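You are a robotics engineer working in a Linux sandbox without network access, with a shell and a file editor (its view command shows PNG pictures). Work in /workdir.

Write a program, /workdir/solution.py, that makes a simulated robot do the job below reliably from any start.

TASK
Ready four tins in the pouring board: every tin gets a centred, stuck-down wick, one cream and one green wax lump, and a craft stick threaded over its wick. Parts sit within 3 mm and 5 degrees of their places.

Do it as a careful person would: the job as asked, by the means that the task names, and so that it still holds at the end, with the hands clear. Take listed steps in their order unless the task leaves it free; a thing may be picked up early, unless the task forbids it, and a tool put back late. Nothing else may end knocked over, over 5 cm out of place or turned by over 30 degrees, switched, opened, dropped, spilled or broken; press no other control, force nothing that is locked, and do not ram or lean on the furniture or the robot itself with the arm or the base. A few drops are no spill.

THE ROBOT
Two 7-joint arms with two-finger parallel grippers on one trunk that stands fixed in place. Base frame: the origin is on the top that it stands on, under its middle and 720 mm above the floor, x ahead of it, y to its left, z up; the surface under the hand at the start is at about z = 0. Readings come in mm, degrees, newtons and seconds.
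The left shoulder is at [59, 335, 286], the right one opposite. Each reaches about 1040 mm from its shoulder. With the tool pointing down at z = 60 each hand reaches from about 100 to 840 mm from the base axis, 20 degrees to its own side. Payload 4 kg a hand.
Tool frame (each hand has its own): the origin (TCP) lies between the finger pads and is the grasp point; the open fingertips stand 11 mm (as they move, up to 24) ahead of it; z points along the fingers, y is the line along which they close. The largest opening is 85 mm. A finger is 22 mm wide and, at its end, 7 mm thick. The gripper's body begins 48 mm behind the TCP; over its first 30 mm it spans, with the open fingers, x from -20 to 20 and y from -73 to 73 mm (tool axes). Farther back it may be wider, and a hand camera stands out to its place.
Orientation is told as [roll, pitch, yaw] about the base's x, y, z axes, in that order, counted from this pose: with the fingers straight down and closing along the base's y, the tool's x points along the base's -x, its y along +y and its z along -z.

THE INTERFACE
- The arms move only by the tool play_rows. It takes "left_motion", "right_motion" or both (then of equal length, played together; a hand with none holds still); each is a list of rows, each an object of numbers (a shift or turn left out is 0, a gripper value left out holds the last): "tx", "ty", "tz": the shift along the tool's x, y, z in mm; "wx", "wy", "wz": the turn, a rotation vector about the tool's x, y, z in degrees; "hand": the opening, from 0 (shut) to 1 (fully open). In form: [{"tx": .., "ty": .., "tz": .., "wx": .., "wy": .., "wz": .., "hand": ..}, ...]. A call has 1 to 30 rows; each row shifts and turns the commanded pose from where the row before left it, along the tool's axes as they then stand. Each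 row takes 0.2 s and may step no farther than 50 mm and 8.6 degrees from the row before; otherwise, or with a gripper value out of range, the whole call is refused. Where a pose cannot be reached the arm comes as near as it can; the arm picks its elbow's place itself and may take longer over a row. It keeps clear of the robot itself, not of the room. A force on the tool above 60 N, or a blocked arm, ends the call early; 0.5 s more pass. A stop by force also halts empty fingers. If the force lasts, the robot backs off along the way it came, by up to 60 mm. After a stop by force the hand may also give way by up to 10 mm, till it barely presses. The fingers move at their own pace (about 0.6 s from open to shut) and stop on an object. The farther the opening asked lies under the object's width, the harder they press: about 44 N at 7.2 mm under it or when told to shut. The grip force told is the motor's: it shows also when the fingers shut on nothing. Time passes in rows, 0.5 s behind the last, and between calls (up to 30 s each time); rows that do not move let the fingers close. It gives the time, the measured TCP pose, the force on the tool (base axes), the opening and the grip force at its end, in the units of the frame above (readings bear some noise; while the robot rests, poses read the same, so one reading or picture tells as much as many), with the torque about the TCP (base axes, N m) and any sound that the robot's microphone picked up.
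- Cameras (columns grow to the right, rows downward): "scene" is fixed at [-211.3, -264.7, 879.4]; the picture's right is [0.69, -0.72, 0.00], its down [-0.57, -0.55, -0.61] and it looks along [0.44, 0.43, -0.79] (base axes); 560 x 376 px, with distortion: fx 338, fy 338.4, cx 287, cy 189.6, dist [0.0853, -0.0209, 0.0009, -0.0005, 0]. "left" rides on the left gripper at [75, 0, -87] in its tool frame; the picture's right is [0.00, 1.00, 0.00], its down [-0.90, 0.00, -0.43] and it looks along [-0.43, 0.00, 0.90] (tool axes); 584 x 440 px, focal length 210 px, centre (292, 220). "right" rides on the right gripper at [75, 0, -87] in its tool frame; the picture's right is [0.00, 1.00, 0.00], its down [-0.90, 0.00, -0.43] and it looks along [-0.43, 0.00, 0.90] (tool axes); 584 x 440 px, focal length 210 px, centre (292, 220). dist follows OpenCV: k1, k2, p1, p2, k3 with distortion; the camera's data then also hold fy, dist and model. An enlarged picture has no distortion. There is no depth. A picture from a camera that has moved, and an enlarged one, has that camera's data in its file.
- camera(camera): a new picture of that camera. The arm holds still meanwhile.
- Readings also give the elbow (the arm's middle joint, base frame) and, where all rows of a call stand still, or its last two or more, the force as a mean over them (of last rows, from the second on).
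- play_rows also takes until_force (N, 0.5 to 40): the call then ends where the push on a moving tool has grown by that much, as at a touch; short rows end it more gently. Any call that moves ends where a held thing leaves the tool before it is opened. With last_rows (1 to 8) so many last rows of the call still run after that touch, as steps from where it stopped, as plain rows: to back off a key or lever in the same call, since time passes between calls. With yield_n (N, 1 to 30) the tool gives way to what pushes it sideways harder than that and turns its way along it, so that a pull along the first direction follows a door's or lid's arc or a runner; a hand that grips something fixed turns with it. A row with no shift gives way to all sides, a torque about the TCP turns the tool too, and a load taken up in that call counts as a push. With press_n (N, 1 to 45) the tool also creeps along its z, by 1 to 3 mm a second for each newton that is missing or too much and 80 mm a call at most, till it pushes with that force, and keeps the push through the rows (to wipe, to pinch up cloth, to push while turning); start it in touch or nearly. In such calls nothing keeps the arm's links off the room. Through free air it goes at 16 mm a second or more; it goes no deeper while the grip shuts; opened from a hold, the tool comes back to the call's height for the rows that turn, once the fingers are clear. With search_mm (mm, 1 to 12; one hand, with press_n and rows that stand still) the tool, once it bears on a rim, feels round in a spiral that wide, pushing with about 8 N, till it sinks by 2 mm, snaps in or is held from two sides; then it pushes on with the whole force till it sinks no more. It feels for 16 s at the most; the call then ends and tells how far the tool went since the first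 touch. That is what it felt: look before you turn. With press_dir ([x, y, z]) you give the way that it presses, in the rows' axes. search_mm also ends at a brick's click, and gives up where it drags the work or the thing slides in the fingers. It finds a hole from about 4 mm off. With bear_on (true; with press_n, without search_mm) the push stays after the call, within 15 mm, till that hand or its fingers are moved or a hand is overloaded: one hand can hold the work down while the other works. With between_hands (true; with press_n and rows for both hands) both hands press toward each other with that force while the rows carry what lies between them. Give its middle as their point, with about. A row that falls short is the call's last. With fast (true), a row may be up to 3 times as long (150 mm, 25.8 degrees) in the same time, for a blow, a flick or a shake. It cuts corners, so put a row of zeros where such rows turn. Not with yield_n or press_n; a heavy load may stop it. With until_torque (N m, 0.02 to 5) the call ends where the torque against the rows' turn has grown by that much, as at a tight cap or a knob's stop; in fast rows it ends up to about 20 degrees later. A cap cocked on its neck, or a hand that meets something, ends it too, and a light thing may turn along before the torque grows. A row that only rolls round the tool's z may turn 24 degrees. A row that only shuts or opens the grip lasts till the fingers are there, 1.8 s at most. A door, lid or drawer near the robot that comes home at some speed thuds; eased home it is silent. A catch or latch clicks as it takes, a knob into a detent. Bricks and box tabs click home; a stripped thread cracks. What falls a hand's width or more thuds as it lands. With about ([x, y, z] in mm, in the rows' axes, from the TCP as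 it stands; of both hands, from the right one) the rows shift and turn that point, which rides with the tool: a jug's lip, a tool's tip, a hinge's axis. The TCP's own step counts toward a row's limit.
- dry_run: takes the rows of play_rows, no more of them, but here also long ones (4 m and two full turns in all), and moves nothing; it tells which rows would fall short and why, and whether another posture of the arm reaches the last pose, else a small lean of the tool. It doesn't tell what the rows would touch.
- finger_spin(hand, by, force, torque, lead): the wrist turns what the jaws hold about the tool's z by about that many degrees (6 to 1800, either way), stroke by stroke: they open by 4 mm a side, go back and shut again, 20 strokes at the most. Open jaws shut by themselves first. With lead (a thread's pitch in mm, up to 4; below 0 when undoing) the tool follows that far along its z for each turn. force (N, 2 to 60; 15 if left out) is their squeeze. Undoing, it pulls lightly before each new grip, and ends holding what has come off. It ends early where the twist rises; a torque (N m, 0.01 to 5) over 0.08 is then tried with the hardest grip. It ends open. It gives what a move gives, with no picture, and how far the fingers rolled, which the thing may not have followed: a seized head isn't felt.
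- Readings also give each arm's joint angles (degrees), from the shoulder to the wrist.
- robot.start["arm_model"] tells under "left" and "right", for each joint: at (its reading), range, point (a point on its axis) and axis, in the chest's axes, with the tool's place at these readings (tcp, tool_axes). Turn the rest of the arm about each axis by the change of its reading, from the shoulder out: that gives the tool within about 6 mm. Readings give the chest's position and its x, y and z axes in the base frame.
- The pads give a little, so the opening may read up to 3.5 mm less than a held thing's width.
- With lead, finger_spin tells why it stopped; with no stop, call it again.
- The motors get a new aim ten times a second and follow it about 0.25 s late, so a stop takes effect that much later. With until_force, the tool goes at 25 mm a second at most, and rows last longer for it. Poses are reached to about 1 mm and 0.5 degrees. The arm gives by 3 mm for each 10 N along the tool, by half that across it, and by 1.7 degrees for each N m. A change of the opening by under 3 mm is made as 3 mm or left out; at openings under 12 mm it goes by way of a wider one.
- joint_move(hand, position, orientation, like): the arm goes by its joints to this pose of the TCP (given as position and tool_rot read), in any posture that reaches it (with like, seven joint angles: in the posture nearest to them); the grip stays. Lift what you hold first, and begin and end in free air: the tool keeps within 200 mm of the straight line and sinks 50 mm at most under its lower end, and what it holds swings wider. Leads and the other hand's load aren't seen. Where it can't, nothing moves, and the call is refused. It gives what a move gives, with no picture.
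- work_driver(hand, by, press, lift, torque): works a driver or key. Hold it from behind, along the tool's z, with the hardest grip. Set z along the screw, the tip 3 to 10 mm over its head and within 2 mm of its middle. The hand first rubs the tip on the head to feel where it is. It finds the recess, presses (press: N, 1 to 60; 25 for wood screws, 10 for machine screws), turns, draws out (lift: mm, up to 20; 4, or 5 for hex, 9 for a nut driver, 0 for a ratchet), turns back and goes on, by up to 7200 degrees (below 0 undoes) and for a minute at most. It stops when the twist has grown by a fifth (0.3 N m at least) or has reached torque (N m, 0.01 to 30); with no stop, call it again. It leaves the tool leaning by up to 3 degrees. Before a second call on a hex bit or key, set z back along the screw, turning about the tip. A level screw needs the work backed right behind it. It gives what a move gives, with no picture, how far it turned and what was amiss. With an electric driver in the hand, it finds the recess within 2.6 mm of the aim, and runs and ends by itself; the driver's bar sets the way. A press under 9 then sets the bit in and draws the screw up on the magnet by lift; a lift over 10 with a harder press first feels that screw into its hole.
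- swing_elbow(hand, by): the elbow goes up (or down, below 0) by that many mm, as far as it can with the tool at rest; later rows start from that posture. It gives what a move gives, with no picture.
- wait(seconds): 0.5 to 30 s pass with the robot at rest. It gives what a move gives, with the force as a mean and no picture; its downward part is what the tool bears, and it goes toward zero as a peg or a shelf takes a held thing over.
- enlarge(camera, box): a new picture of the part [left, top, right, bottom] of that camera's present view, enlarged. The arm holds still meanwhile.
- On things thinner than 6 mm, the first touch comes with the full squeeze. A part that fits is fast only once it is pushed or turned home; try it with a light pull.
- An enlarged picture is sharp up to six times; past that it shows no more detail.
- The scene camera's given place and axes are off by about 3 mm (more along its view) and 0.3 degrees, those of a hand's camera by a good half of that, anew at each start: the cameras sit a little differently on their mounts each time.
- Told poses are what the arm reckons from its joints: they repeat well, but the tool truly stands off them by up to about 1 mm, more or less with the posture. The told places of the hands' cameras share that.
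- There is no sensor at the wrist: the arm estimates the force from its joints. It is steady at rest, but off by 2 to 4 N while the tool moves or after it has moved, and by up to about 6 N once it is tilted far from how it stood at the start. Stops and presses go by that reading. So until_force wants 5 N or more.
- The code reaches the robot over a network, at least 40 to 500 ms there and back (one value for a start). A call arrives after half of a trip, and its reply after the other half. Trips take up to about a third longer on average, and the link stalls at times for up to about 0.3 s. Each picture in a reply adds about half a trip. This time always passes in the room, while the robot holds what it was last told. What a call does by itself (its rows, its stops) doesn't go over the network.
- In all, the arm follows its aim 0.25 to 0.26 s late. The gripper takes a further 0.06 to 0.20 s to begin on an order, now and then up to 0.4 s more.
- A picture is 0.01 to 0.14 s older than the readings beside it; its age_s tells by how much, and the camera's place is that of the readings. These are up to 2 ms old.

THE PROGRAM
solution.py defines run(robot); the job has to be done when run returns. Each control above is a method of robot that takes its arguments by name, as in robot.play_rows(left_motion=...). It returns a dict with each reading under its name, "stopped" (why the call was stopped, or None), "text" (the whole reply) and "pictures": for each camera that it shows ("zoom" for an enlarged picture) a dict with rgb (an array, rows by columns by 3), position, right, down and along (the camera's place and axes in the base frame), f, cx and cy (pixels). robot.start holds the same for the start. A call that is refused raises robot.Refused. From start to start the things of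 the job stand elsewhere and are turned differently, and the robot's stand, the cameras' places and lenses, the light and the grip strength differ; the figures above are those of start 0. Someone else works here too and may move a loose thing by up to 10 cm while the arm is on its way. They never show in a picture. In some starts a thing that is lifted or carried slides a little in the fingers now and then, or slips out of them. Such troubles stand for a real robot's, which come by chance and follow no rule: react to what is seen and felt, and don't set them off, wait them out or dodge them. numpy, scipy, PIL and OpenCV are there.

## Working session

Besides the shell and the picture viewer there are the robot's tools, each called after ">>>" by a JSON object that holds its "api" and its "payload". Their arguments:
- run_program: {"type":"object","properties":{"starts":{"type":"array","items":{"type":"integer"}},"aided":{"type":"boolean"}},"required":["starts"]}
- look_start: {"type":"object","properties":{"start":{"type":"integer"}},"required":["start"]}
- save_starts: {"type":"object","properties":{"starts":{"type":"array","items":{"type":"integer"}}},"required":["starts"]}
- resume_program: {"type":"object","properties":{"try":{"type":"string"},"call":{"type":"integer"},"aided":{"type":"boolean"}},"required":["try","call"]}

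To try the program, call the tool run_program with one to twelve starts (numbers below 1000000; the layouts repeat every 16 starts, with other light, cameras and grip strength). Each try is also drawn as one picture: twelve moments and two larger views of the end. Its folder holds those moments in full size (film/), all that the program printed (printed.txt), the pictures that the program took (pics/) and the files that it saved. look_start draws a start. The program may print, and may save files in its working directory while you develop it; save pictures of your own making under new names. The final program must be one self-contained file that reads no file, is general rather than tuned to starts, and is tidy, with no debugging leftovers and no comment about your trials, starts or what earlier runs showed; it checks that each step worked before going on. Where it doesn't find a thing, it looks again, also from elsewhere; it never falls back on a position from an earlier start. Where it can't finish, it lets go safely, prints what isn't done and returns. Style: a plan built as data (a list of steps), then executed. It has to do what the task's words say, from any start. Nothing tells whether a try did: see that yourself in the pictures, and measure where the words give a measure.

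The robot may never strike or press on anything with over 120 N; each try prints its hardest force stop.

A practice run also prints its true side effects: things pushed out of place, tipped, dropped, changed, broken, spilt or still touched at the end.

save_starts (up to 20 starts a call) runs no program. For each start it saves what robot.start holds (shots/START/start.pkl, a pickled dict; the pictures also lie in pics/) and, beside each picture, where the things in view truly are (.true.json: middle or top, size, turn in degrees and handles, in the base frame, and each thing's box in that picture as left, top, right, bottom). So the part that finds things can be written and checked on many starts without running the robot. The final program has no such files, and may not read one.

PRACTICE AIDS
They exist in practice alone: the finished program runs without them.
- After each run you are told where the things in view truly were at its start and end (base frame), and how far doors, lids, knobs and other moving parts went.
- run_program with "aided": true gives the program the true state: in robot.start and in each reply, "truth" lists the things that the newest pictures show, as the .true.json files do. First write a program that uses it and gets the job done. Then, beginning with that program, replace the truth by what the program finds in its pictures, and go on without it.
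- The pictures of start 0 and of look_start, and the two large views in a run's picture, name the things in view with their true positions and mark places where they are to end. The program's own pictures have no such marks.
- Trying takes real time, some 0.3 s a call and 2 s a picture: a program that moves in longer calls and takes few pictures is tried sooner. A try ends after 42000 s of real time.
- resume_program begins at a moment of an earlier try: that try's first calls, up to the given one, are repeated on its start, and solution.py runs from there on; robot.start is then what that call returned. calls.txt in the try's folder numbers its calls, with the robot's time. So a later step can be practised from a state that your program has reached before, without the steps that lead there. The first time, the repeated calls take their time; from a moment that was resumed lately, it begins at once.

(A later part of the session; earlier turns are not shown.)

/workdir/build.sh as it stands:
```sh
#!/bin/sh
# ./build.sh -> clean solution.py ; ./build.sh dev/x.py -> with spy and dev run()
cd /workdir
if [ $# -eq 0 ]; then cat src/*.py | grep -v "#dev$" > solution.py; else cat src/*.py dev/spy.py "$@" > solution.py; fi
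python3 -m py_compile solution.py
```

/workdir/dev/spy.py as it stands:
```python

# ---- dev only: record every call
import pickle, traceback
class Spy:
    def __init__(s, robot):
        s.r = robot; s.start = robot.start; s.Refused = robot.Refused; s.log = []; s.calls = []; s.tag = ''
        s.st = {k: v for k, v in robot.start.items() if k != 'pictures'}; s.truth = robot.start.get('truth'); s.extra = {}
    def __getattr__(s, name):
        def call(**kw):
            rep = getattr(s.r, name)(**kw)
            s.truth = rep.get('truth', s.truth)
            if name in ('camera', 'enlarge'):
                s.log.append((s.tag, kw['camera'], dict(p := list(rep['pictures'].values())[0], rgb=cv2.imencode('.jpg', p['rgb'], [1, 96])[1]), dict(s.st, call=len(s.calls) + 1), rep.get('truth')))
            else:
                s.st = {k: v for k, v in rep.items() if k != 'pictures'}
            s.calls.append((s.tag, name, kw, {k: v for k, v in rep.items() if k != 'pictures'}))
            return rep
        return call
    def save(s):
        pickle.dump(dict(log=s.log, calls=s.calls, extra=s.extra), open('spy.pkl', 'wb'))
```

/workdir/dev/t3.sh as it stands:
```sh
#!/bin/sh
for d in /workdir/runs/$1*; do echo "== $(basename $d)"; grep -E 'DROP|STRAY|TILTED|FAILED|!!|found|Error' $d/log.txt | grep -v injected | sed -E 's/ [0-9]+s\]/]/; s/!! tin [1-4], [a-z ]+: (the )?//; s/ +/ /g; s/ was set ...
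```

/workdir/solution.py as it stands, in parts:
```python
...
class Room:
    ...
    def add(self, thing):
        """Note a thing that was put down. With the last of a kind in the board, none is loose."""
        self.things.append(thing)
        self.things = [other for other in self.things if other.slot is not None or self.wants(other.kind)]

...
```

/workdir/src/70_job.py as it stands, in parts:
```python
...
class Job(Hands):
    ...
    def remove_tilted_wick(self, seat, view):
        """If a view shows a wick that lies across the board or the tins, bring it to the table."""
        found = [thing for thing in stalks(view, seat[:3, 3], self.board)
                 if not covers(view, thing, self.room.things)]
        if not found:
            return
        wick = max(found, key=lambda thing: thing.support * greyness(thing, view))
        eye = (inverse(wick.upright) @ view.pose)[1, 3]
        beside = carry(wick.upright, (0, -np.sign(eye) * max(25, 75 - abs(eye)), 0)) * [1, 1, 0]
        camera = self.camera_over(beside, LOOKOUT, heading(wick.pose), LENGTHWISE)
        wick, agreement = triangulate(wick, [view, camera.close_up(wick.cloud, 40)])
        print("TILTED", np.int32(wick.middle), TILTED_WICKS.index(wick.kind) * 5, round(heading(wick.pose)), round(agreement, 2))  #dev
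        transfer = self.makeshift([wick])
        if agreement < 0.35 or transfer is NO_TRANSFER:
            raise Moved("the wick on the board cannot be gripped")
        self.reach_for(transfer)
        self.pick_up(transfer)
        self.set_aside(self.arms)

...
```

>>> {"api": "run_program", "payload": {"starts": [226,230,236,238], "aided": true}}

```text
start 226: the program ran to its end; ended at 1163 s after 536 calls; force stops 0; side effects: none; picture: runs/061_start226/film.png
truly, at the start (base frame, mm): pouring board middle [271.0, 374.0, 9.0], turned 48.0 degrees; small gold tin middle [433.0, 253.0, 20.0], turned -30.0 degrees; sticky-footed wick middle [260.0, 180.0, 37.0], turned -51.0 degrees; soy wax lump middle [684.0, 699.0, 9.0], turned 23.0 degrees; green wax lump middle [354.0, 330.0, 9.0], turned -104.0 degrees; drilled craft stick middle [390.0, 50.0, 15.0], turned -136.0 degrees; small gold tin middle [584.0, 748.0, 20.0], turned -122.0 degrees; sticky-footed wick middle [224.0, 151.0, 37.0], turned -51.0 degrees; soy wax lump middle [606.0, 453.0, 9.0], turned 139.0 degrees; green wax lump middle [584.0, 581.0, 9.0], turned -132.0 degrees; drilled craft stick middle [355.0, 17.0, 15.0], turned -136.0 degrees; small gold tin middle [412.0, 141.0, 20.0], turned -169.0 degrees; sticky-footed wick middle [188.0, 122.0, 37.0], turned -51.0 degrees; soy wax lump middle [516.0, 461.0, 9.0], turned 77.0 degrees; green wax lump middle [702.0, 358.0, 9.0], turned 99.0 degrees; drilled craft stick middle [321.0, -16.0, 15.0], turned -136.0 degrees
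truly, at the end (base frame, mm): pouring board middle [271.0, 375.0, 9.0], turned 48.0 degrees; small gold tin middle [347.0, 460.0, 28.0], turned 3.0 degrees; sticky-footed wick middle [246.0, 347.0, 45.0], turned -3.0 degrees; soy wax lump middle [684.0, 699.0, 9.0], turned 23.0 degrees; green wax lump middle [354.0, 330.0, 9.0], turned -104.0 degrees; drilled craft stick middle [390.0, 50.0, 15.0], turned -136.0 degrees; small gold tin middle [195.0, 290.0, 28.0], turned 91.0 degrees; green wax lump middle [584.0, 581.0, 9.0], turned -132.0 degrees; drilled craft stick middle [355.0, 17.0, 15.0], turned -136.0 degrees; small gold tin middle [297.0, 403.0, 28.0], turned -121.0 degrees; sticky-footed wick middle [196.0, 290.0, 45.0], turned -176.0 degrees; drilled craft stick middle [321.0, -16.0, 15.0], turned -136.0 degrees; small gold tin middle [246.0, 347.0, 28.0], turned -56.0 degrees; drilled craft stick middle [286.0, -49.0, 15.0], turned -136.0 degrees; wick plate middle [206.0, 136.0, 2.0], turned -141.0 degrees; stick board middle [338.0, 0.0, 7.0], turned -136.0 degrees

start 230: the program ran to its end; ended at 902 s after 542 calls; force stops 0; side effects: none; picture: runs/061_start230/film.png
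truly, at the start (base frame, mm): pouring board middle [270.0, 11.0, 9.0], turned -79.0 degrees; small gold tin middle [351.0, 556.0, 20.0], turned -33.0 degrees; soy wax lump middle [160.0, 120.0, 9.0], turned 53.0 degrees; green wax lump middle [168.0, 382.0, 9.0], turned 41.0 degrees; drilled craft stick middle [357.0, -262.0, 15.0], turned -53.0 degrees; small gold tin middle [543.0, -42.0, 20.0], turned -69.0 degrees; sticky-footed wick middle [193.0, -271.0, 37.0], turned 29.0 degrees; soy wax lump middle [441.0, -7.0, 9.0], turned -113.0 degrees; green wax lump middle [249.0, 298.0, 9.0], turned -172.0 degrees; drilled craft stick middle [386.0, -301.0, 15.0], turned -53.0 degrees; small gold tin middle [375.0, 284.0, 20.0], turned 117.0 degrees; sticky-footed wick middle [215.0, -312.0, 37.0], turned 29.0 degrees; soy wax lump middle [488.0, 370.0, 9.0], turned 19.0 degrees; green wax lump middle [286.0, 356.0, 15.0], turned 175.0 degrees; drilled craft stick middle [415.0, -339.0, 15.0], turned -53.0 degrees; small gold tin middle [571.0, 60.0, 20.0], turned 164.0 degrees
truly, at the end (base frame, mm): pouring board middle [270.0, 11.0, 9.0], turned -79.0 degrees; small gold tin middle [292.0, -101.0, 28.0], turned -52.0 degrees; sticky-footed wick middle [292.0, -101.0, 45.0], turned -175.0 degrees; soy wax lump middle [160.0, 120.0, 9.0], turned 53.0 degrees; green wax lump middle [168.0, 382.0, 9.0], turned 41.0 degrees; drilled craft stick middle [357.0, -262.0, 15.0], turned -53.0 degrees; small gold tin middle [277.0, -27.0, 28.0], turned -134.0 degrees; sticky-footed wick middle [278.0, -27.0, 45.0], turned -168.0 degrees; soy wax lump middle [441.0, -7.0, 9.0], turned -113.0 degrees; green wax lump middle [249.0, 298.0, 9.0], turned -172.0 degrees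; drilled craft stick middle [386.0, -301.0, 15.0], turned -53.0 degrees; small gold tin middle [249.0, 122.0, 28.0], turned 39.0 degrees; sticky-footed wick middle [248.0, 123.0, 45.0], turned 40.0 degrees; green wax lump middle [286.0, 356.0, 15.0], turned 175.0 degrees; drilled craft stick middle [415.0, -339.0, 15.0], turned -53.0 degrees; small gold tin middle [263.0, 48.0, 28.0], turned 115.0 degrees

start 236: the program ran to its end; ended at 1830 s after 751 calls; force stops 0; side effects: none; picture: runs/061_start236/film.png
truly, at the start (base frame, mm): pouring board middle [400.0, 31.0, 9.0], turned -175.0 degrees; small gold tin middle [202.0, 357.0, 20.0], turned -98.0 degrees; sticky-footed wick middle [262.0, -95.0, 37.0], turned -11.0 degrees; soy wax lump middle [459.0, 528.0, 9.0], turned -168.0 degrees; green wax lump middle [409.0, 376.0, 9.0], turned -6.0 degrees; drilled craft stick middle [426.0, -83.0, 15.0], turned -110.0 degrees; small gold tin middle [296.0, 352.0, 20.0], turned 143.0 degrees; sticky-footed wick middle [253.0, -140.0, 37.0], turned -11.0 degrees; soy wax lump middle [264.0, 421.0, 9.0], turned -77.0 degrees; green wax lump middle [428.0, 569.0, 11.0], turned 177.0 degrees; drilled craft stick middle [410.0, -129.0, 15.0], turned -110.0 degrees; small gold tin middle [301.0, 234.0, 20.0], turned -128.0 degrees; sticky-footed wick middle [244.0, -185.0, 37.0], turned -11.0 degrees; green wax lump middle [463.0, 371.0, 9.0], turned -69.0 degrees; drilled craft stick middle [394.0, -174.0, 15.0], turned -110.0 degrees; small gold tin middle [432.0, 196.0, 20.0], turned 159.0 degrees
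truly, at the end (base frame, mm): pouring board middle [403.0, 34.0, 9.0], turned -175.0 degrees; small gold tin middle [289.0, 24.0, 28.0], turned -47.0 degrees; sticky-footed wick middle [365.0, 30.0, 45.0], turned -20.0 degrees; green wax lump middle [409.0, 376.0, 9.0], turned -6.0 degrees; drilled craft stick middle [426.0, -83.0, 15.0], turned -110.0 degrees; soy wax lump middle [264.0, 421.0, 9.0], turned -77.0 degrees; green wax lump middle [428.0, 569.0, 11.0], turned 177.0 degrees; drilled craft stick middle [410.0, -129.0, 15.0], turned -110.0 degrees; small gold tin middle [440.0, 37.0, 28.0], turned -152.0 degrees; sticky-footed wick middle [287.0, -40.0, 4.0], turned -91.0 degrees; drilled craft stick middle [394.0, -174.0, 15.0], turned -110.0 degrees; small gold tin middle [516.0, 43.0, 28.0], turned 104.0 degrees; soy wax lump middle [451.0, 666.0, 9.0], turned -148.0 degrees; green wax lump middle [364.0, 610.0, 9.0], turned 58.0 degrees; drilled craft stick middle [378.0, -219.0, 15.0], turned -110.0 degrees; wick plate middle [248.0, -165.0, 2.0], turned -101.0 degrees

start 238: the program ran to its end; ended at 855 s after 508 calls; force stops 0; side effects: none; picture: runs/061_start238/film.png
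truly, at the start (base frame, mm): pouring board middle [503.0, 130.0, 9.0], turned -57.0 degrees; small gold tin middle [683.0, 431.0, 20.0], turned -147.0 degrees; sticky-footed wick middle [254.0, 219.0, 37.0], turned -65.0 degrees; soy wax lump middle [440.0, 609.0, 9.0], turned 99.0 degrees; green wax lump middle [742.0, 565.0, 15.0], turned 173.0 degrees; drilled craft stick middle [331.0, 23.0, 15.0], turned -149.0 degrees; small gold tin middle [412.0, 409.0, 20.0], turned 137.0 degrees; sticky-footed wick middle [213.0, 200.0, 37.0], turned -65.0 degrees; soy wax lump middle [678.0, 161.0, 9.0], turned -81.0 degrees; green wax lump middle [613.0, 614.0, 9.0], turned -64.0 degrees; drilled craft stick middle [289.0, -2.0, 15.0], turned -149.0 degrees; small gold tin middle [474.0, 539.0, 20.0], turned 120.0 degrees; sticky-footed wick middle [171.0, 180.0, 37.0], turned -65.0 degrees; soy wax lump middle [871.0, 557.0, 15.0], turned -76.0 degrees; green wax lump middle [581.0, 460.0, 9.0], turned 43.0 degrees; drilled craft stick middle [248.0, -26.0, 15.0], turned -149.0 degrees
truly, at the end (base frame, mm): pouring board middle [502.0, 130.0, 9.0], turned -57.0 degrees; small gold tin middle [482.0, 162.0, 28.0], turned 156.0 degrees; soy wax lump middle [440.0, 609.0, 9.0], turned 99.0 degrees; green wax lump middle [742.0, 565.0, 15.0], turned 173.0 degrees; drilled craft stick middle [331.0, 23.0, 15.0], turned -149.0 degrees; small gold tin middle [440.0, 226.0, 28.0], turned 95.0 degrees; soy wax lump middle [678.0, 161.0, 9.0], turned -81.0 degrees; green wax lump middle [613.0, 614.0, 9.0], turned -64.0 degrees; drilled craft stick middle [289.0, -2.0, 15.0], turned -149.0 degrees; small gold tin middle [523.0, 98.0, 28.0], turned 63.0 degrees;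 sticky-footed wick middle [565.0, 34.0, 45.0], turned 6.0 degrees; drilled craft stick middle [248.0, -26.0, 15.0], turned -149.0 degrees; small gold tin middle [564.0, 34.0, 28.0], turned -36.0 degrees; sticky-footed wick middle [524.0, 99.0, 44.0], turned 57.0 degrees; soy wax lump middle [558.0, 570.0, 9.0], turned 155.0 degrees; green wax lump middle [521.0, 308.0, 9.0], turned 84.0 degrees
```

```bash
cd /workdir; dev/t3.sh 061 1500 | sed 's/wick on the board cannot be gripped/NG/g'
```

```text
== 061_start226
[37] found [208] DROP wick 0 0.81 [([62,-16,53],70)] [213] TILTED [285 418 27] 40 -140 0.5 [213] NG [217] TILTED [294 422 54] 70 -143 0.84 [268] DROP wick 1 -0.12 [([51,-101,4],95)] [272] TILTED [192 429 5] 85 -47 0.87 [332] wick relay [350] DROP wick 2 -0.35 [([-39,-98,4],95)] [355] TILTED [200 441 5] 85 -52 0.98 [385] wick NL [389] wick NL [409] wick relay [437] right arm has no clear way [441] right arm has no clear way [463] wick relay [482] DROP wick 3 0.14 [([59,33,34],0)] [499] TILTED [182 226 20] 5 -85 0.47 

== 061_start230
[92] found [111] tin NL [148] tin NW [266] DROP wick 0 0.39 [([-68,0,34],0)] [317] DROP wick 1 -0.16 [([-144,0,34],0),([-86,-10,38],49)] [321] TILTED [235 130 38] 50 126 0.67 [397] wick relay [415] DROP wick 2 0.58 [([16,98,4],95)] [421] TILTED [376 -23 4] 85 -175 0.85 [460] wick NL [492] wick relay [509] DROP wick 3 -0.47 [([60,-15,34],0)] [519] found 

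== 061_start236
[41] found [102] tin jammed [228] DROP wick 0 -0.02 [([77,-11,37],52)] [232] STRAY wick 1 [ -3 1 13 0 0 -71] 0.93 [250] wick NW [291] DROP wick 1 1.18 [([1,1,45],0)] [295] STRAY wick 1 [ 0 0 15 0 0 174] 0.89 [317] TILTED [291 -39 3] 85 178 0.57 [317] NG [325] TILTED [292 -39 3] 85 178 0.72 [325] NG [330] wick NW [343] it slipped out of the fingers [344] no wick can be reached [350] TILTED [291 -39 3] 85 178 0.98 [350] NG [356] TILTED [291 -39 3] 85 178 0.98 [356] NG [360] TILTED [291 -39 2] 85 178 0.74 [360] NG [364] TILTED [291 -39 3] 85 178 0.98 [364] NG [415] found [444] wick NL [456] wick NL [465] wick NL [472] something stands too near the wick [494] wick NL [513] wick relay [530] DROP wick 2 -0.06 [([75,-11,37],53)] [534] STRAY wick 3 [ -5 -2 13 0 0 -55] 0.89 [572] no wick can be reached [578] TILTED [290 -40 2] 85 178 0.98 [578] NG [582] TILTED [290 -40 1] 85 178 0.7 [582] NG [586] TILTED [289 -40 2] 85 178 0.98 [586] NG [592] TILTED [288 -40 3] 85 178 0.97 [592] NG [622] found [626] wick NW [676] found [676] no wick can be reached [680] TILTED [291 -39 3] 85 178 0.74 [680] NG [684] TILTED [291 -39 2] 85 178 0.98

== 061_start238
[94] found [188] tin jammed [285] DROP wick 0 0.51 [([-35,-36,51],0)] [287] STRAY wick 0 [-33 -34 17 0 0 57] 0.88 [340] DROP wick 1 0.95 [([-16,5,44],0)] [344] STRAY wick 1 [-14 6 16 0 0 57] 0.76 [396] DROP wick 2 -0.35 [([16,-59,34],1)] [404] TILTED [540 90 24] 20 -69 0.18 [404] NG [441] found [458] DROP wick 3 -0.33 [([37,-64,34],0)] [479] found 
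```

```bash
cd /workdir && ./build.sh && awk 'length>112 {print FILENAME": "FNR": "length}' solution.py; wc -l solution.py; python3 -m pyflakes solution.py 2>&1 | head; python3 - <<'E'
import ast,re,collections
s=open('/workdir/solution.py').read();t=ast.parse(s)
names=set()
for n in ast.walk(t):
    if isinstance(n,(ast.FunctionDef,ast.ClassDef)): names.add(n.name)
    if isinstance(n,ast.Name) and isinstance(n.ctx,ast.Store): names.add(n.id)
    if isinstance(n,ast.Attribute) and isinstance(n.ctx,ast.Store): names.add(n.attr)
    if isinstance(n,ast.alias): names.add(n.asname or n.name)
print([n for n in names if len(re.findall(r'\b'+n+r'\b',s))<2])
E
grep -n "#" solution.py | grep -v "^.*# ----" | cut -c1-150; grep -n "print(\|open(" solution.py
```

```text
2162 solution.py
python3.13: No module named pyflakes
[]
96:# An upright obstacle: a rectangle grown by a radius, whose -x face may lean back.
735:    footprint: tuple    # half length, half width and the radius by which both are grown
737:    period: float       # the turn after which it looks the same; 0 if it is round
738:    rests_at: tuple     # heights of what it may stand on, the usual one first
739:    mask: object        # tells from a picture's tones which pixels may show it
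740:    parts: list         # convex clouds, each with a measure that rises outwards at its outline
741:    proof: float        # the share of its outline that has to be seen
742:    righted: tuple = ()  # of a toppled form: the form that it had before, and that one's frame
788:LEANING_WICK = WICK.toppled(pose(-12, 0, 5.7, pitch=50), (26, 0, 2), 49, 360, [STALK])  # against a tin's rim
790:FORMS = (*KINDS, LYING_TIN, LYING_WICK, *LYING_LUMPS)  # those that the eye can tell apart
1096:LEVELS = (0, 5, 17)  # what a thing may fall on: the table, a mat or plate, the board
1189:                if self.lacks(BOARD):  # its x is to point to the right of one who faces the leaflet
1407:# Where the tool stands in a held thing's frame, how unwelcome that is, and the turns
1408:# against its place with which the thing may then be put down.
1410:# The thing's width, the openings to take it and to let it go, its place in a slot and how far it
1411:# may be seen off that, its grips, those that will do to set it aside, and the parts to watch it by.
1452:# A lump is held off its middle, so that the fingers fit into the tin's mouth.
1468:# A toppled thing is righted if there is room for that, or else first carried to where there is.
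1480:# The shut fingers bear on a tin's floor with their tips or, if they lean, with their lower edge.
1494:# How an arm gets to a tool pose: the thing's turn, the first pose on the way and the posture there.
1836:        self.note_hold()  # once more, now that the tin no longer hides it
1854:                if self.placed(WICK, slot):  # the fingers have no room beside it
1177:    def in_the_open(self, view, points, fronts=()):
2120:                print(f"{step.name}: {trouble}")
2162:    print("Not done: " + "; ".join(undone) if undone else "All four tins are ready.")
```

```bash
cd /workdir && rm -rf src_ctx10a && cp -r src src_ctx10a && cp solution.py solution_062.py
```

```text
(no output)
```

>>> {"api": "run_program", "payload": {"starts": [248,249,250,251,252,253,254,255]}}

```text
start 248: the program ran to its end; ended at 962 s after 678 calls; force stops 0; side effects: none; picture: runs/062_start248/film.png
truly, at the start (base frame, mm): pouring board middle [319.0, 97.0, 9.0], turned -95.0 degrees; small gold tin middle [452.0, 45.0, 20.0], turned -40.0 degrees; sticky-footed wick middle [174.0, -101.0, 37.0], turned 8.0 degrees; soy wax lump middle [420.0, 234.0, 9.0], turned -162.0 degrees; green wax lump middle [276.0, 426.0, 9.0], turned 99.0 degrees; drilled craft stick middle [407.0, -132.0, 15.0], turned -92.0 degrees; small gold tin middle [199.0, 351.0, 20.0], turned -171.0 degrees; sticky-footed wick middle [180.0, -147.0, 37.0], turned 8.0 degrees; soy wax lump middle [547.0, 218.0, 9.0], turned -37.0 degrees; green wax lump middle [485.0, 411.0, 9.0], turned -91.0 degrees; drilled craft stick middle [406.0, -180.0, 15.0], turned -92.0 degrees; small gold tin middle [155.0, 587.0, 20.0], turned -3.0 degrees; sticky-footed wick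 middle [187.0, -192.0, 37.0], turned 8.0 degrees; green wax lump middle [346.0, 405.0, 9.0], turned 172.0 degrees; drilled craft stick middle [404.0, -228.0, 15.0], turned -92.0 degrees; small gold tin middle [179.0, 20.0, 20.0], turned 29.0 degrees
truly, at the end (base frame, mm): pouring board middle [319.0, 97.0, 9.0], turned -95.0 degrees; small gold tin middle [329.0, 211.0, 28.0], turned -56.0 degrees; green wax lump middle [307.0, -33.0, 20.0], turned 85.0 degrees; drilled craft stick middle [329.0, 211.0, 49.0], turned 85.0 degrees; small gold tin middle [308.0, -16.0, 28.0], turned 93.0 degrees; soy wax lump middle [317.0, 77.0, 19.0], turned 85.0 degrees; green wax lump middle [314.0, 42.0, 19.0], turned -95.0 degrees; drilled craft stick middle [323.0, 135.0, 49.0], turned -95.0 degrees; small gold tin middle [315.0, 60.0, 28.0], turned -98.0 degrees; sticky-footed wick middle [308.0, -17.0, 45.0], turned 4.0 degrees; soy wax lump middle [310.0, 1.0, 20.0], turned 175.0 degrees; drilled craft stick middle [316.0, 60.0, 49.0], turned -95.0 degrees; small gold tin middle [322.0, 135.0, 28.0], turned 50.0 degrees; sticky-footed wick middle [315.0, 59.0, 44.0], turned 32.0 degrees; drilled craft stick middle [309.0, -17.0, 49.0], turned -95.0 degrees
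tin 2, set in: the tin does not lie as it was seen
tin 2, set in: the tin is not where it was seen
tin 3, wick: it slipped out of the fingers
All four tins are ready.

start 249: the program ran to its end; ended at 1063 s after 670 calls; force stops 0; side effects: none; picture: runs/062_start249/film.png
truly, at the start (base frame, mm): pouring board middle [310.0, 293.0, 9.0], turned -90.0 degrees; small gold tin middle [413.0, 652.0, 20.0], turned 142.0 degrees; sticky-footed wick middle [203.0, 112.0, 37.0], turned 5.0 degrees; soy wax lump middle [446.0, 558.0, 9.0], turned -26.0 degrees; green wax lump middle [517.0, 452.0, 9.0], turned 2.0 degrees; drilled craft stick middle [471.0, 68.0, 15.0], turned -123.0 degrees; small gold tin middle [371.0, 549.0, 20.0], turned -100.0 degrees; sticky-footed wick middle [207.0, 66.0, 37.0], turned 5.0 degrees; soy wax lump middle [273.0, 855.0, 9.0], turned 6.0 degrees; green wax lump middle [220.0, 433.0, 9.0], turned 83.0 degrees; drilled craft stick middle [446.0, 27.0, 15.0], turned -123.0 degrees; sticky-footed wick middle [210.0, 20.0, 37.0], turned 5.0 degrees; soy wax lump middle [413.0, 724.0, 9.0], turned -136.0 degrees; green wax lump middle [289.0, 614.0, 8.0], turned 172.0 degrees; drilled craft stick middle [420.0, -13.0, 15.0], turned -123.0 degrees; small gold tin middle [421.0, 346.0, 20.0], turned -76.0 degrees
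truly, at the end (base frame, mm): pouring board middle [311.0, 294.0, 9.0], turned -89.0 degrees; small gold tin middle [312.0, 255.0, 28.0], turned 113.0 degrees; drilled craft stick middle [312.0, 331.0, 49.0], turned -90.0 degrees; small gold tin middle [311.0, 332.0, 28.0], turned -145.0 degrees; soy wax lump middle [312.0, 196.0, 20.0], turned -90.0 degrees; green wax lump middle [312.0, 238.0, 20.0], turned -90.0 degrees; drilled craft stick middle [310.0, 407.0, 49.0], turned -89.0 degrees; small gold tin middle [312.0, 179.0, 28.0], turned 155.0 degrees; green wax lump middle [312.0, 162.0, 20.0], turned -90.0 degrees; drilled craft stick middle [312.0, 179.0, 49.0], turned -90.0 degrees; small gold tin middle [310.0, 407.0, 28.0], turned -15.0 degrees; sticky-footed wick middle [312.0, 178.0, 45.0], turned 7.0 degrees; drilled craft stick middle [312.0, 255.0, 49.0], turned -90.0 degrees
tin 2, green lump: the green lump does not lie as it was seen
tin 3, green lump: the green lump was set down for a better grip
tin 4, green lump: the green lump was set down for a better grip
All four tins are ready.

start 250: the program ran to its end; ended at 1019 s after 669 calls; force stops 0; side effects: none; picture: runs/062_start250/film.png
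truly, at the start (base frame, mm): pouring board middle [325.0, 199.0, 9.0], turned -86.0 degrees; small gold tin middle [475.0, 205.0, 20.0], turned 57.0 degrees; sticky-footed wick middle [198.0, -42.0, 37.0], turned -31.0 degrees; soy wax lump middle [201.0, 246.0, 9.0], turned -34.0 degrees; green wax lump middle [402.0, 745.0, 9.0], turned 91.0 degrees; drilled craft stick middle [366.0, -36.0, 15.0], turned -65.0 degrees; small gold tin middle [355.0, 509.0, 20.0], turned 20.0 degrees; sticky-footed wick middle [174.0, -82.0, 37.0], turned -31.0 degrees; soy wax lump middle [197.0, 558.0, 9.0], turned 129.0 degrees; green wax lump middle [184.0, 404.0, 9.0], turned 80.0 degrees; drilled craft stick middle [387.0, -80.0, 15.0], turned -65.0 degrees; small gold tin middle [40.0, 563.0, 20.0], turned -142.0 degrees; sticky-footed wick middle [151.0, -122.0, 37.0], turned -31.0 degrees; soy wax lump middle [457.0, 592.0, 9.0], turned -111.0 degrees; green wax lump middle [446.0, 356.0, 9.0], turned 85.0 degrees; drilled craft stick middle [408.0, -123.0, 15.0], turned -65.0 degrees
truly, at the end (base frame, mm): pouring board middle [326.0, 198.0, 9.0], turned -86.0 degrees; small gold tin middle [318.0, 311.0, 28.0], turned 91.0 degrees; soy wax lump middle [334.0, 101.0, 19.0], turned 5.0 degrees; green wax lump middle [331.0, 143.0, 19.0], turned 5.0 degrees; drilled craft stick middle [319.0, 311.0, 49.0], turned 94.0 degrees; small gold tin middle [323.0, 235.0, 28.0], turned 9.0 degrees; green wax lump middle [336.0, 67.0, 19.0], turned 5.0 degrees; drilled craft stick middle [323.0, 235.0, 49.0], turned -86.0 degrees; small gold tin middle [334.0, 84.0, 28.0], turned -93.0 degrees; soy wax lump middle [316.0, 328.0, 19.0], turned 4.0 degrees; drilled craft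 stick middle [329.0, 160.0, 49.0], turned -86.0 degrees; small gold tin middle [329.0, 160.0, 28.0], turned -138.0 degrees; sticky-footed wick middle [335.0, 84.0, 44.0], turned 36.0 degrees; drilled craft stick middle [335.0, 84.0, 49.0], turned -86.0 degrees
tin 1, cream lump: the cream lump is not where it was seen
tin 4, green lump: the green lump was set down for a better grip
All four tins are ready.

start 251: the program ran to its end; ended at 1135 s after 737 calls; force stops 0; side effects: none; picture: runs/062_start251/film.png
truly, at the start (base frame, mm): pouring board middle [278.0, 37.0, 9.0], turned -5.0 degrees; small gold tin middle [287.0, 257.0, 20.0], turned 129.0 degrees; sticky-footed wick middle [204.0, -136.0, 37.0], turned -24.0 degrees; soy wax lump middle [6.0, 397.0, 9.0], turned 82.0 degrees; green wax lump middle [265.0, 326.0, 9.0], turned 25.0 degrees; drilled craft stick middle [440.0, -108.0, 15.0], turned -117.0 degrees; small gold tin middle [49.0, 208.0, 20.0], turned -166.0 degrees; sticky-footed wick middle [185.0, -178.0, 37.0], turned -24.0 degrees; soy wax lump middle [176.0, 402.0, 9.0], turned 82.0 degrees; green wax lump middle [261.0, 448.0, 9.0], turned -167.0 degrees; drilled craft stick middle [418.0, -150.0, 15.0], turned -117.0 degrees; small gold tin middle [17.0, 498.0, 20.0], turned 26.0 degrees; sticky-footed wick middle [166.0, -220.0, 37.0], turned -24.0 degrees; soy wax lump middle [382.0, 629.0, 9.0], turned -127.0 degrees; green wax lump middle [403.0, 298.0, 9.0], turned -173.0 degrees; drilled craft stick middle [396.0, -193.0, 15.0], turned -117.0 degrees
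truly, at the end (base frame, mm): pouring board middle [278.0, 35.0, 9.0], turned -5.0 degrees; small gold tin middle [240.0, 39.0, 28.0], turned 124.0 degrees; sticky-footed wick middle [165.0, 44.0, 45.0], turned -44.0 degrees; soy wax lump middle [374.0, 27.0, 20.0], turned 176.0 degrees; green wax lump middle [333.0, 31.0, 19.0], turned -95.0 degrees; drilled craft stick middle [165.0, 44.0, 49.0], turned 175.0 degrees; small gold tin middle [316.0, 32.0, 28.0], turned 174.0 degrees; sticky-footed wick middle [240.0, 38.0, 44.0], turned -15.0 degrees; green wax lump middle [409.0, 24.0, 20.0], turned -5.0 degrees; drilled craft stick middle [240.0, 38.0, 49.0], turned 175.0 degrees; small gold tin middle [392.0, 26.0, 28.0], turned -24.0 degrees; sticky-footed wick middle [316.0, 32.0, 44.0], turned -15.0 degrees; drilled craft stick middle [315.0, 32.0, 49.0], turned 175.0 degrees; small gold tin middle [164.0, 45.0, 28.0], turned 24.0 degrees; sticky-footed wick middle [392.0, 26.0, 45.0], turned 14.0 degrees; drilled craft stick middle [391.0, 27.0, 49.0], turned 175.0 degrees
tin 2, cream lump: the cream lump does not lie as it was seen
tin 2, cream lump: the cream lump was set down for a better grip
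tin 3, cream lump: the cream lump was set down for a better grip
tin 4, cream lump: the cream lump was set down for a better grip
All four tins are ready.

start 252: the program ran to its end; ended at 968 s after 699 calls; force stops 0; side effects: none; picture: runs/062_start252/film.png
truly, at the start (base frame, mm): pouring board middle [400.0, 31.0, 9.0], turned -175.0 degrees; small gold tin middle [202.0, 357.0, 20.0], turned -98.0 degrees; sticky-footed wick middle [262.0, -95.0, 37.0], turned -11.0 degrees; soy wax lump middle [459.0, 528.0, 9.0], turned -168.0 degrees; green wax lump middle [409.0, 376.0, 9.0], turned -6.0 degrees; drilled craft stick middle [426.0, -83.0, 15.0], turned -110.0 degrees; small gold tin middle [296.0, 352.0, 20.0], turned 143.0 degrees; sticky-footed wick middle [253.0, -140.0, 37.0], turned -11.0 degrees; soy wax lump middle [264.0, 421.0, 9.0], turned -77.0 degrees; green wax lump middle [428.0, 569.0, 11.0], turned 177.0 degrees; drilled craft stick middle [410.0, -129.0, 15.0], turned -110.0 degrees; small gold tin middle [301.0, 234.0, 20.0], turned -128.0 degrees; sticky-footed wick middle [244.0, -185.0, 37.0], turned -11.0 degrees; soy wax lump middle [76.0, 404.0, 9.0], turned 122.0 degrees; green wax lump middle [463.0, 371.0, 9.0], turned -69.0 degrees; drilled craft stick middle [394.0, -174.0, 15.0], turned -110.0 degrees
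truly, at the end (base frame, mm): pouring board middle [400.0, 32.0, 9.0], turned -175.0 degrees; small gold tin middle [286.0, 22.0, 28.0], turned -47.0 degrees; small gold tin middle [362.0, 29.0, 28.0], turned 148.0 degrees; soy wax lump middle [379.0, 30.0, 19.0], turned 95.0 degrees; green wax lump middle [269.0, 21.0, 20.0], turned 95.0 degrees; drilled craft stick middle [437.0, 35.0, 49.0], turned -175.0 degrees; small gold tin middle [437.0, 36.0, 28.0], turned -123.0 degrees; sticky-footed wick middle [362.0, 29.0, 44.0], turned -7.0 degrees; soy wax lump middle [303.0, 24.0, 20.0], turned -177.0 degrees; drilled craft stick middle [361.0, 29.0, 49.0], turned -175.0 degrees; sticky-footed wick middle [287.0, 22.0, 45.0], turned -29.0 degrees; green wax lump middle [344.0, 28.0, 19.0], turned -85.0 degrees; drilled craft stick middle [286.0, 21.0, 49.0], turned -175.0 degrees
tin 4, cream lump: the left arm fell short
tin 4, cream lump: the cream lump was set down for a better grip
tin 4, green lump: the green lump does not lie as it was seen
tin 4, green lump: the green lump was set down for a better grip
All four tins are ready.

start 253: the program ran to its end; ended at 1066 s after 679 calls; force stops 0; side effects: none; picture: runs/062_start253/film.png
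truly, at the start (base frame, mm): pouring board middle [427.0, 279.0, 9.0], turned -18.0 degrees; small gold tin middle [66.0, 669.0, 20.0], turned -115.0 degrees; sticky-footed wick middle [244.0, 102.0, 37.0], turned -20.0 degrees; soy wax lump middle [99.0, 494.0, 9.0], turned 105.0 degrees; green wax lump middle [454.0, 854.0, 9.0], turned 22.0 degrees; drilled craft stick middle [367.0, 49.0, 15.0], turned -72.0 degrees; small gold tin middle [175.0, 326.0, 20.0], turned -52.0 degrees; sticky-footed wick middle [228.0, 59.0, 37.0], turned -20.0 degrees; soy wax lump middle [321.0, 713.0, 15.0], turned -128.0 degrees; green wax lump middle [322.0, 579.0, 9.0], turned 88.0 degrees; drilled craft stick middle [381.0, 3.0, 15.0], turned -72.0 degrees; small gold tin middle [439.0, 506.0, 20.0], turned -20.0 degrees; sticky-footed wick middle [212.0, 16.0, 37.0], turned -20.0 degrees; soy wax lump middle [351.0, 438.0, 9.0], turned -13.0 degrees; green wax lump middle [353.0, 475.0, 9.0], turned -51.0 degrees; drilled craft stick middle [396.0, -43.0, 15.0], turned -72.0 degrees
truly, at the end (base frame, mm): pouring board middle [427.0, 279.0, 9.0], turned -18.0 degrees; small gold tin middle [391.0, 291.0, 28.0], turned -164.0 degrees; soy wax lump middle [447.0, 273.0, 20.0], turned 162.0 degrees; green wax lump middle [552.0, 239.0, 19.0], turned -18.0 degrees; drilled craft stick middle [319.0, 315.0, 49.0], turned -18.0 degrees; small gold tin middle [535.0, 244.0, 28.0], turned -100.0 degrees; drilled craft stick middle [391.0, 291.0, 49.0], turned -18.0 degrees; small gold tin middle [318.0, 315.0, 28.0], turned -23.0 degrees; sticky-footed wick middle [464.0, 267.0, 44.0], turned 21.0 degrees; drilled craft stick middle [464.0, 268.0, 49.0], turned -18.0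 degrees; small gold tin middle [463.0, 268.0, 28.0], turned -74.0 degrees; sticky-footed wick middle [536.0, 244.0, 44.0], turned -10.0 degrees; soy wax lump middle [519.0, 250.0, 19.0], turned 162.0 degrees; green wax lump middle [480.0, 262.0, 19.0], turned 72.0 degrees; drilled craft stick middle [535.0, 244.0, 49.0], turned -18.0 degrees
tin 3, cream lump: the cream lump was set down for a better grip
tin 4, cream lump: the cream lump was set down for a better grip
All four tins are ready.

start 254: the program ran to its end; ended at 1127 s after 664 calls; force stops 0; side effects: none; picture: runs/062_start254/film.png
truly, at the start (base frame, mm): pouring board middle [503.0, 130.0, 9.0], turned -57.0 degrees; small gold tin middle [683.0, 431.0, 20.0], turned -147.0 degrees; sticky-footed wick middle [254.0, 219.0, 37.0], turned -65.0 degrees; soy wax lump middle [440.0, 609.0, 9.0], turned 99.0 degrees; green wax lump middle [742.0, 565.0, 15.0], turned 173.0 degrees; drilled craft stick middle [331.0, 23.0, 15.0], turned -149.0 degrees; small gold tin middle [412.0, 409.0, 20.0], turned 137.0 degrees; sticky-footed wick middle [213.0, 200.0, 37.0], turned -65.0 degrees; soy wax lump middle [678.0, 161.0, 9.0], turned -81.0 degrees; green wax lump middle [613.0, 614.0, 9.0], turned -64.0 degrees; drilled craft stick middle [289.0, -2.0, 15.0], turned -149.0 degrees; small gold tin middle [474.0, 539.0, 20.0], turned 120.0 degrees; sticky-footed wick middle [171.0, 180.0, 37.0], turned -65.0 degrees; soy wax lump middle [871.0, 557.0, 15.0], turned -76.0 degrees; green wax lump middle [581.0, 460.0, 9.0], turned 43.0 degrees; drilled craft stick middle [248.0, -26.0, 15.0], turned -149.0 degrees
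truly, at the end (base frame, mm): pouring board middle [503.0, 130.0, 9.0], turned -57.0 degrees; small gold tin middle [524.0, 98.0, 28.0], turned 170.0 degrees; soy wax lump middle [514.0, 112.0, 20.0], turned 122.0 degrees; green wax lump middle [574.0, 19.0, 20.0], turned 123.0 degrees; drilled craft stick middle [443.0, 226.0, 49.0], turned -58.0 degrees; small gold tin middle [442.0, 226.0, 28.0], turned 94.0 degrees; green wax lump middle [532.0, 84.0, 19.0], turned -148.0 degrees; drilled craft stick middle [484.0, 162.0, 49.0], turned -57.0 degrees; small gold tin middle [483.0, 162.0, 28.0], turned 63.0 degrees; sticky-footed wick middle [524.0, 98.0, 44.0], turned 42.0 degrees; soy wax lump middle [556.0, 48.0, 20.0], turned 123.0 degrees; drilled craft stick middle [524.0, 98.0, 49.0], turned -57.0 degrees; small gold tin middle [565.0, 33.0, 28.0], turned -51.0 degrees; sticky-footed wick middle [565.0, 34.0, 45.0], turned 72.0 degrees; drilled craft stick middle [565.0, 33.0, 49.0], turned -57.0 degrees
tin 2, set in: the tin does not lie as it was seen
tin 3, set in: the tin is not where it was seen
tin 4, cream lump: the cream lump was set down for a better grip
All four tins are ready.

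start 255: the program ran to its end; ended at 1162 s after 707 calls; force stops 0; side effects: none; picture: runs/062_start255/film.png
truly, at the start (base frame, mm): pouring board middle [403.0, 174.0, 9.0], turned -55.0 degrees; small gold tin middle [506.0, 292.0, 20.0], turned -78.0 degrees; sticky-footed wick middle [209.0, 212.0, 37.0], turned -45.0 degrees; soy wax lump middle [731.0, 347.0, 9.0], turned 171.0 degrees; green wax lump middle [553.0, 368.0, 9.0], turned 48.0 degrees; drilled craft stick middle [312.0, 45.0, 15.0], turned -124.0 degrees; small gold tin middle [261.0, 395.0, 20.0], turned -25.0 degrees; sticky-footed wick middle [176.0, 180.0, 37.0], turned -45.0 degrees; soy wax lump middle [863.0, 486.0, 9.0], turned 67.0 degrees; green wax lump middle [300.0, 483.0, 9.0], turned 70.0 degrees; drilled craft stick middle [285.0, 5.0, 15.0], turned -124.0 degrees; small gold tin middle [653.0, 324.0, 20.0], turned -163.0 degrees; sticky-footed wick middle [144.0, 147.0, 37.0], turned -45.0 degrees; soy wax lump middle [843.0, 617.0, 9.0], turned -99.0 degrees; green wax lump middle [684.0, 405.0, 9.0], turned 154.0 degrees; drilled craft stick middle [258.0, -35.0, 15.0], turned -124.0 degrees
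truly, at the end (base frame, mm): pouring board middle [402.0, 173.0, 9.0], turned -55.0 degrees; small gold tin middle [337.0, 267.0, 28.0], turned -103.0 degrees; drilled craft stick middle [337.0, 267.0, 49.0], turned -55.0 degrees; small gold tin middle [467.0, 79.0, 28.0], turned -110.0 degrees; soy wax lump middle [415.0, 156.0, 20.0], turned -55.0 degrees; green wax lump middle [477.0, 65.0, 20.0], turned 125.0 degrees; drilled craft stick middle [381.0, 205.0, 49.0], turned -55.0 degrees; small gold tin middle [380.0, 204.0, 28.0], turned -173.0 degrees; sticky-footed wick middle [424.0, 142.0, 45.0], turned -81.0 degrees; soy wax lump middle [457.0, 93.0, 20.0], turned 125.0 degrees; green wax lump middle [434.0, 128.0, 20.0], turned 125.0 degrees; drilled craft stick middle [424.0, 142.0, 49.0], turned -56.0 degrees; small gold tin middle [424.0, 142.0, 28.0], turned 118.0 degrees; sticky-footed wick middle [467.0, 80.0, 45.0], turned -7.0 degrees; drilled craft stick middle [467.0, 79.0, 49.0], turned -55.0 degrees
tin 2, wick: the wick is off its place
tin 2, cream lump: the cream lump was set down for a better grip
tin 3, cream lump: the cream lump was set down for a better grip
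tin 4, cream lump: the cream lump was set down for a better grip
All four tins are ready.
```

```bash
cd /workdir; python3 dev/ends.py 062 2>&1 | tail -3; cat dev/ends.py | head -20; grep -n -i "short\|refus\|stop" runs/062_start252/calls.txt | head; sed -n 1,3p runs/062_start252/calls.txt | cut -c1-200
```

```text
# python3 dev/ends.py 056 -> pics/end056.png : last close-up of each tin, two starts a row
import sys,glob,cv2,numpy as np
R=[]
for d in sorted(glob.glob(f'/workdir/runs/{sys.argv[1]}_start*')):
    P=sorted(glob.glob(d+'/pics/*.png'),key=lambda f:int(f.split('/')[-1].split('_')[0]))
    r=np.hstack([cv2.resize(cv2.imread(P[i])[10:430,82:502],(230,230),interpolation=cv2.INTER_AREA) for i in(-10,-7,-4,-1)]+[np.zeros((230,8,3),np.uint8)])
    cv2.putText(r,d.split('start')[1],(3,18),0,.6,(0,0,255),2);R.append(r)
if len(R)%2:R.append(0*R[0])
cv2.imwrite(f'/workdir/pics/end{sys.argv[1]}.png',np.vstack([np.hstack(R[i:i+2]) for i in range(0,len(R),2)]))
1 2.5 s play_rows
2 4.8 s play_rows
3 8.3 s joint_move
```

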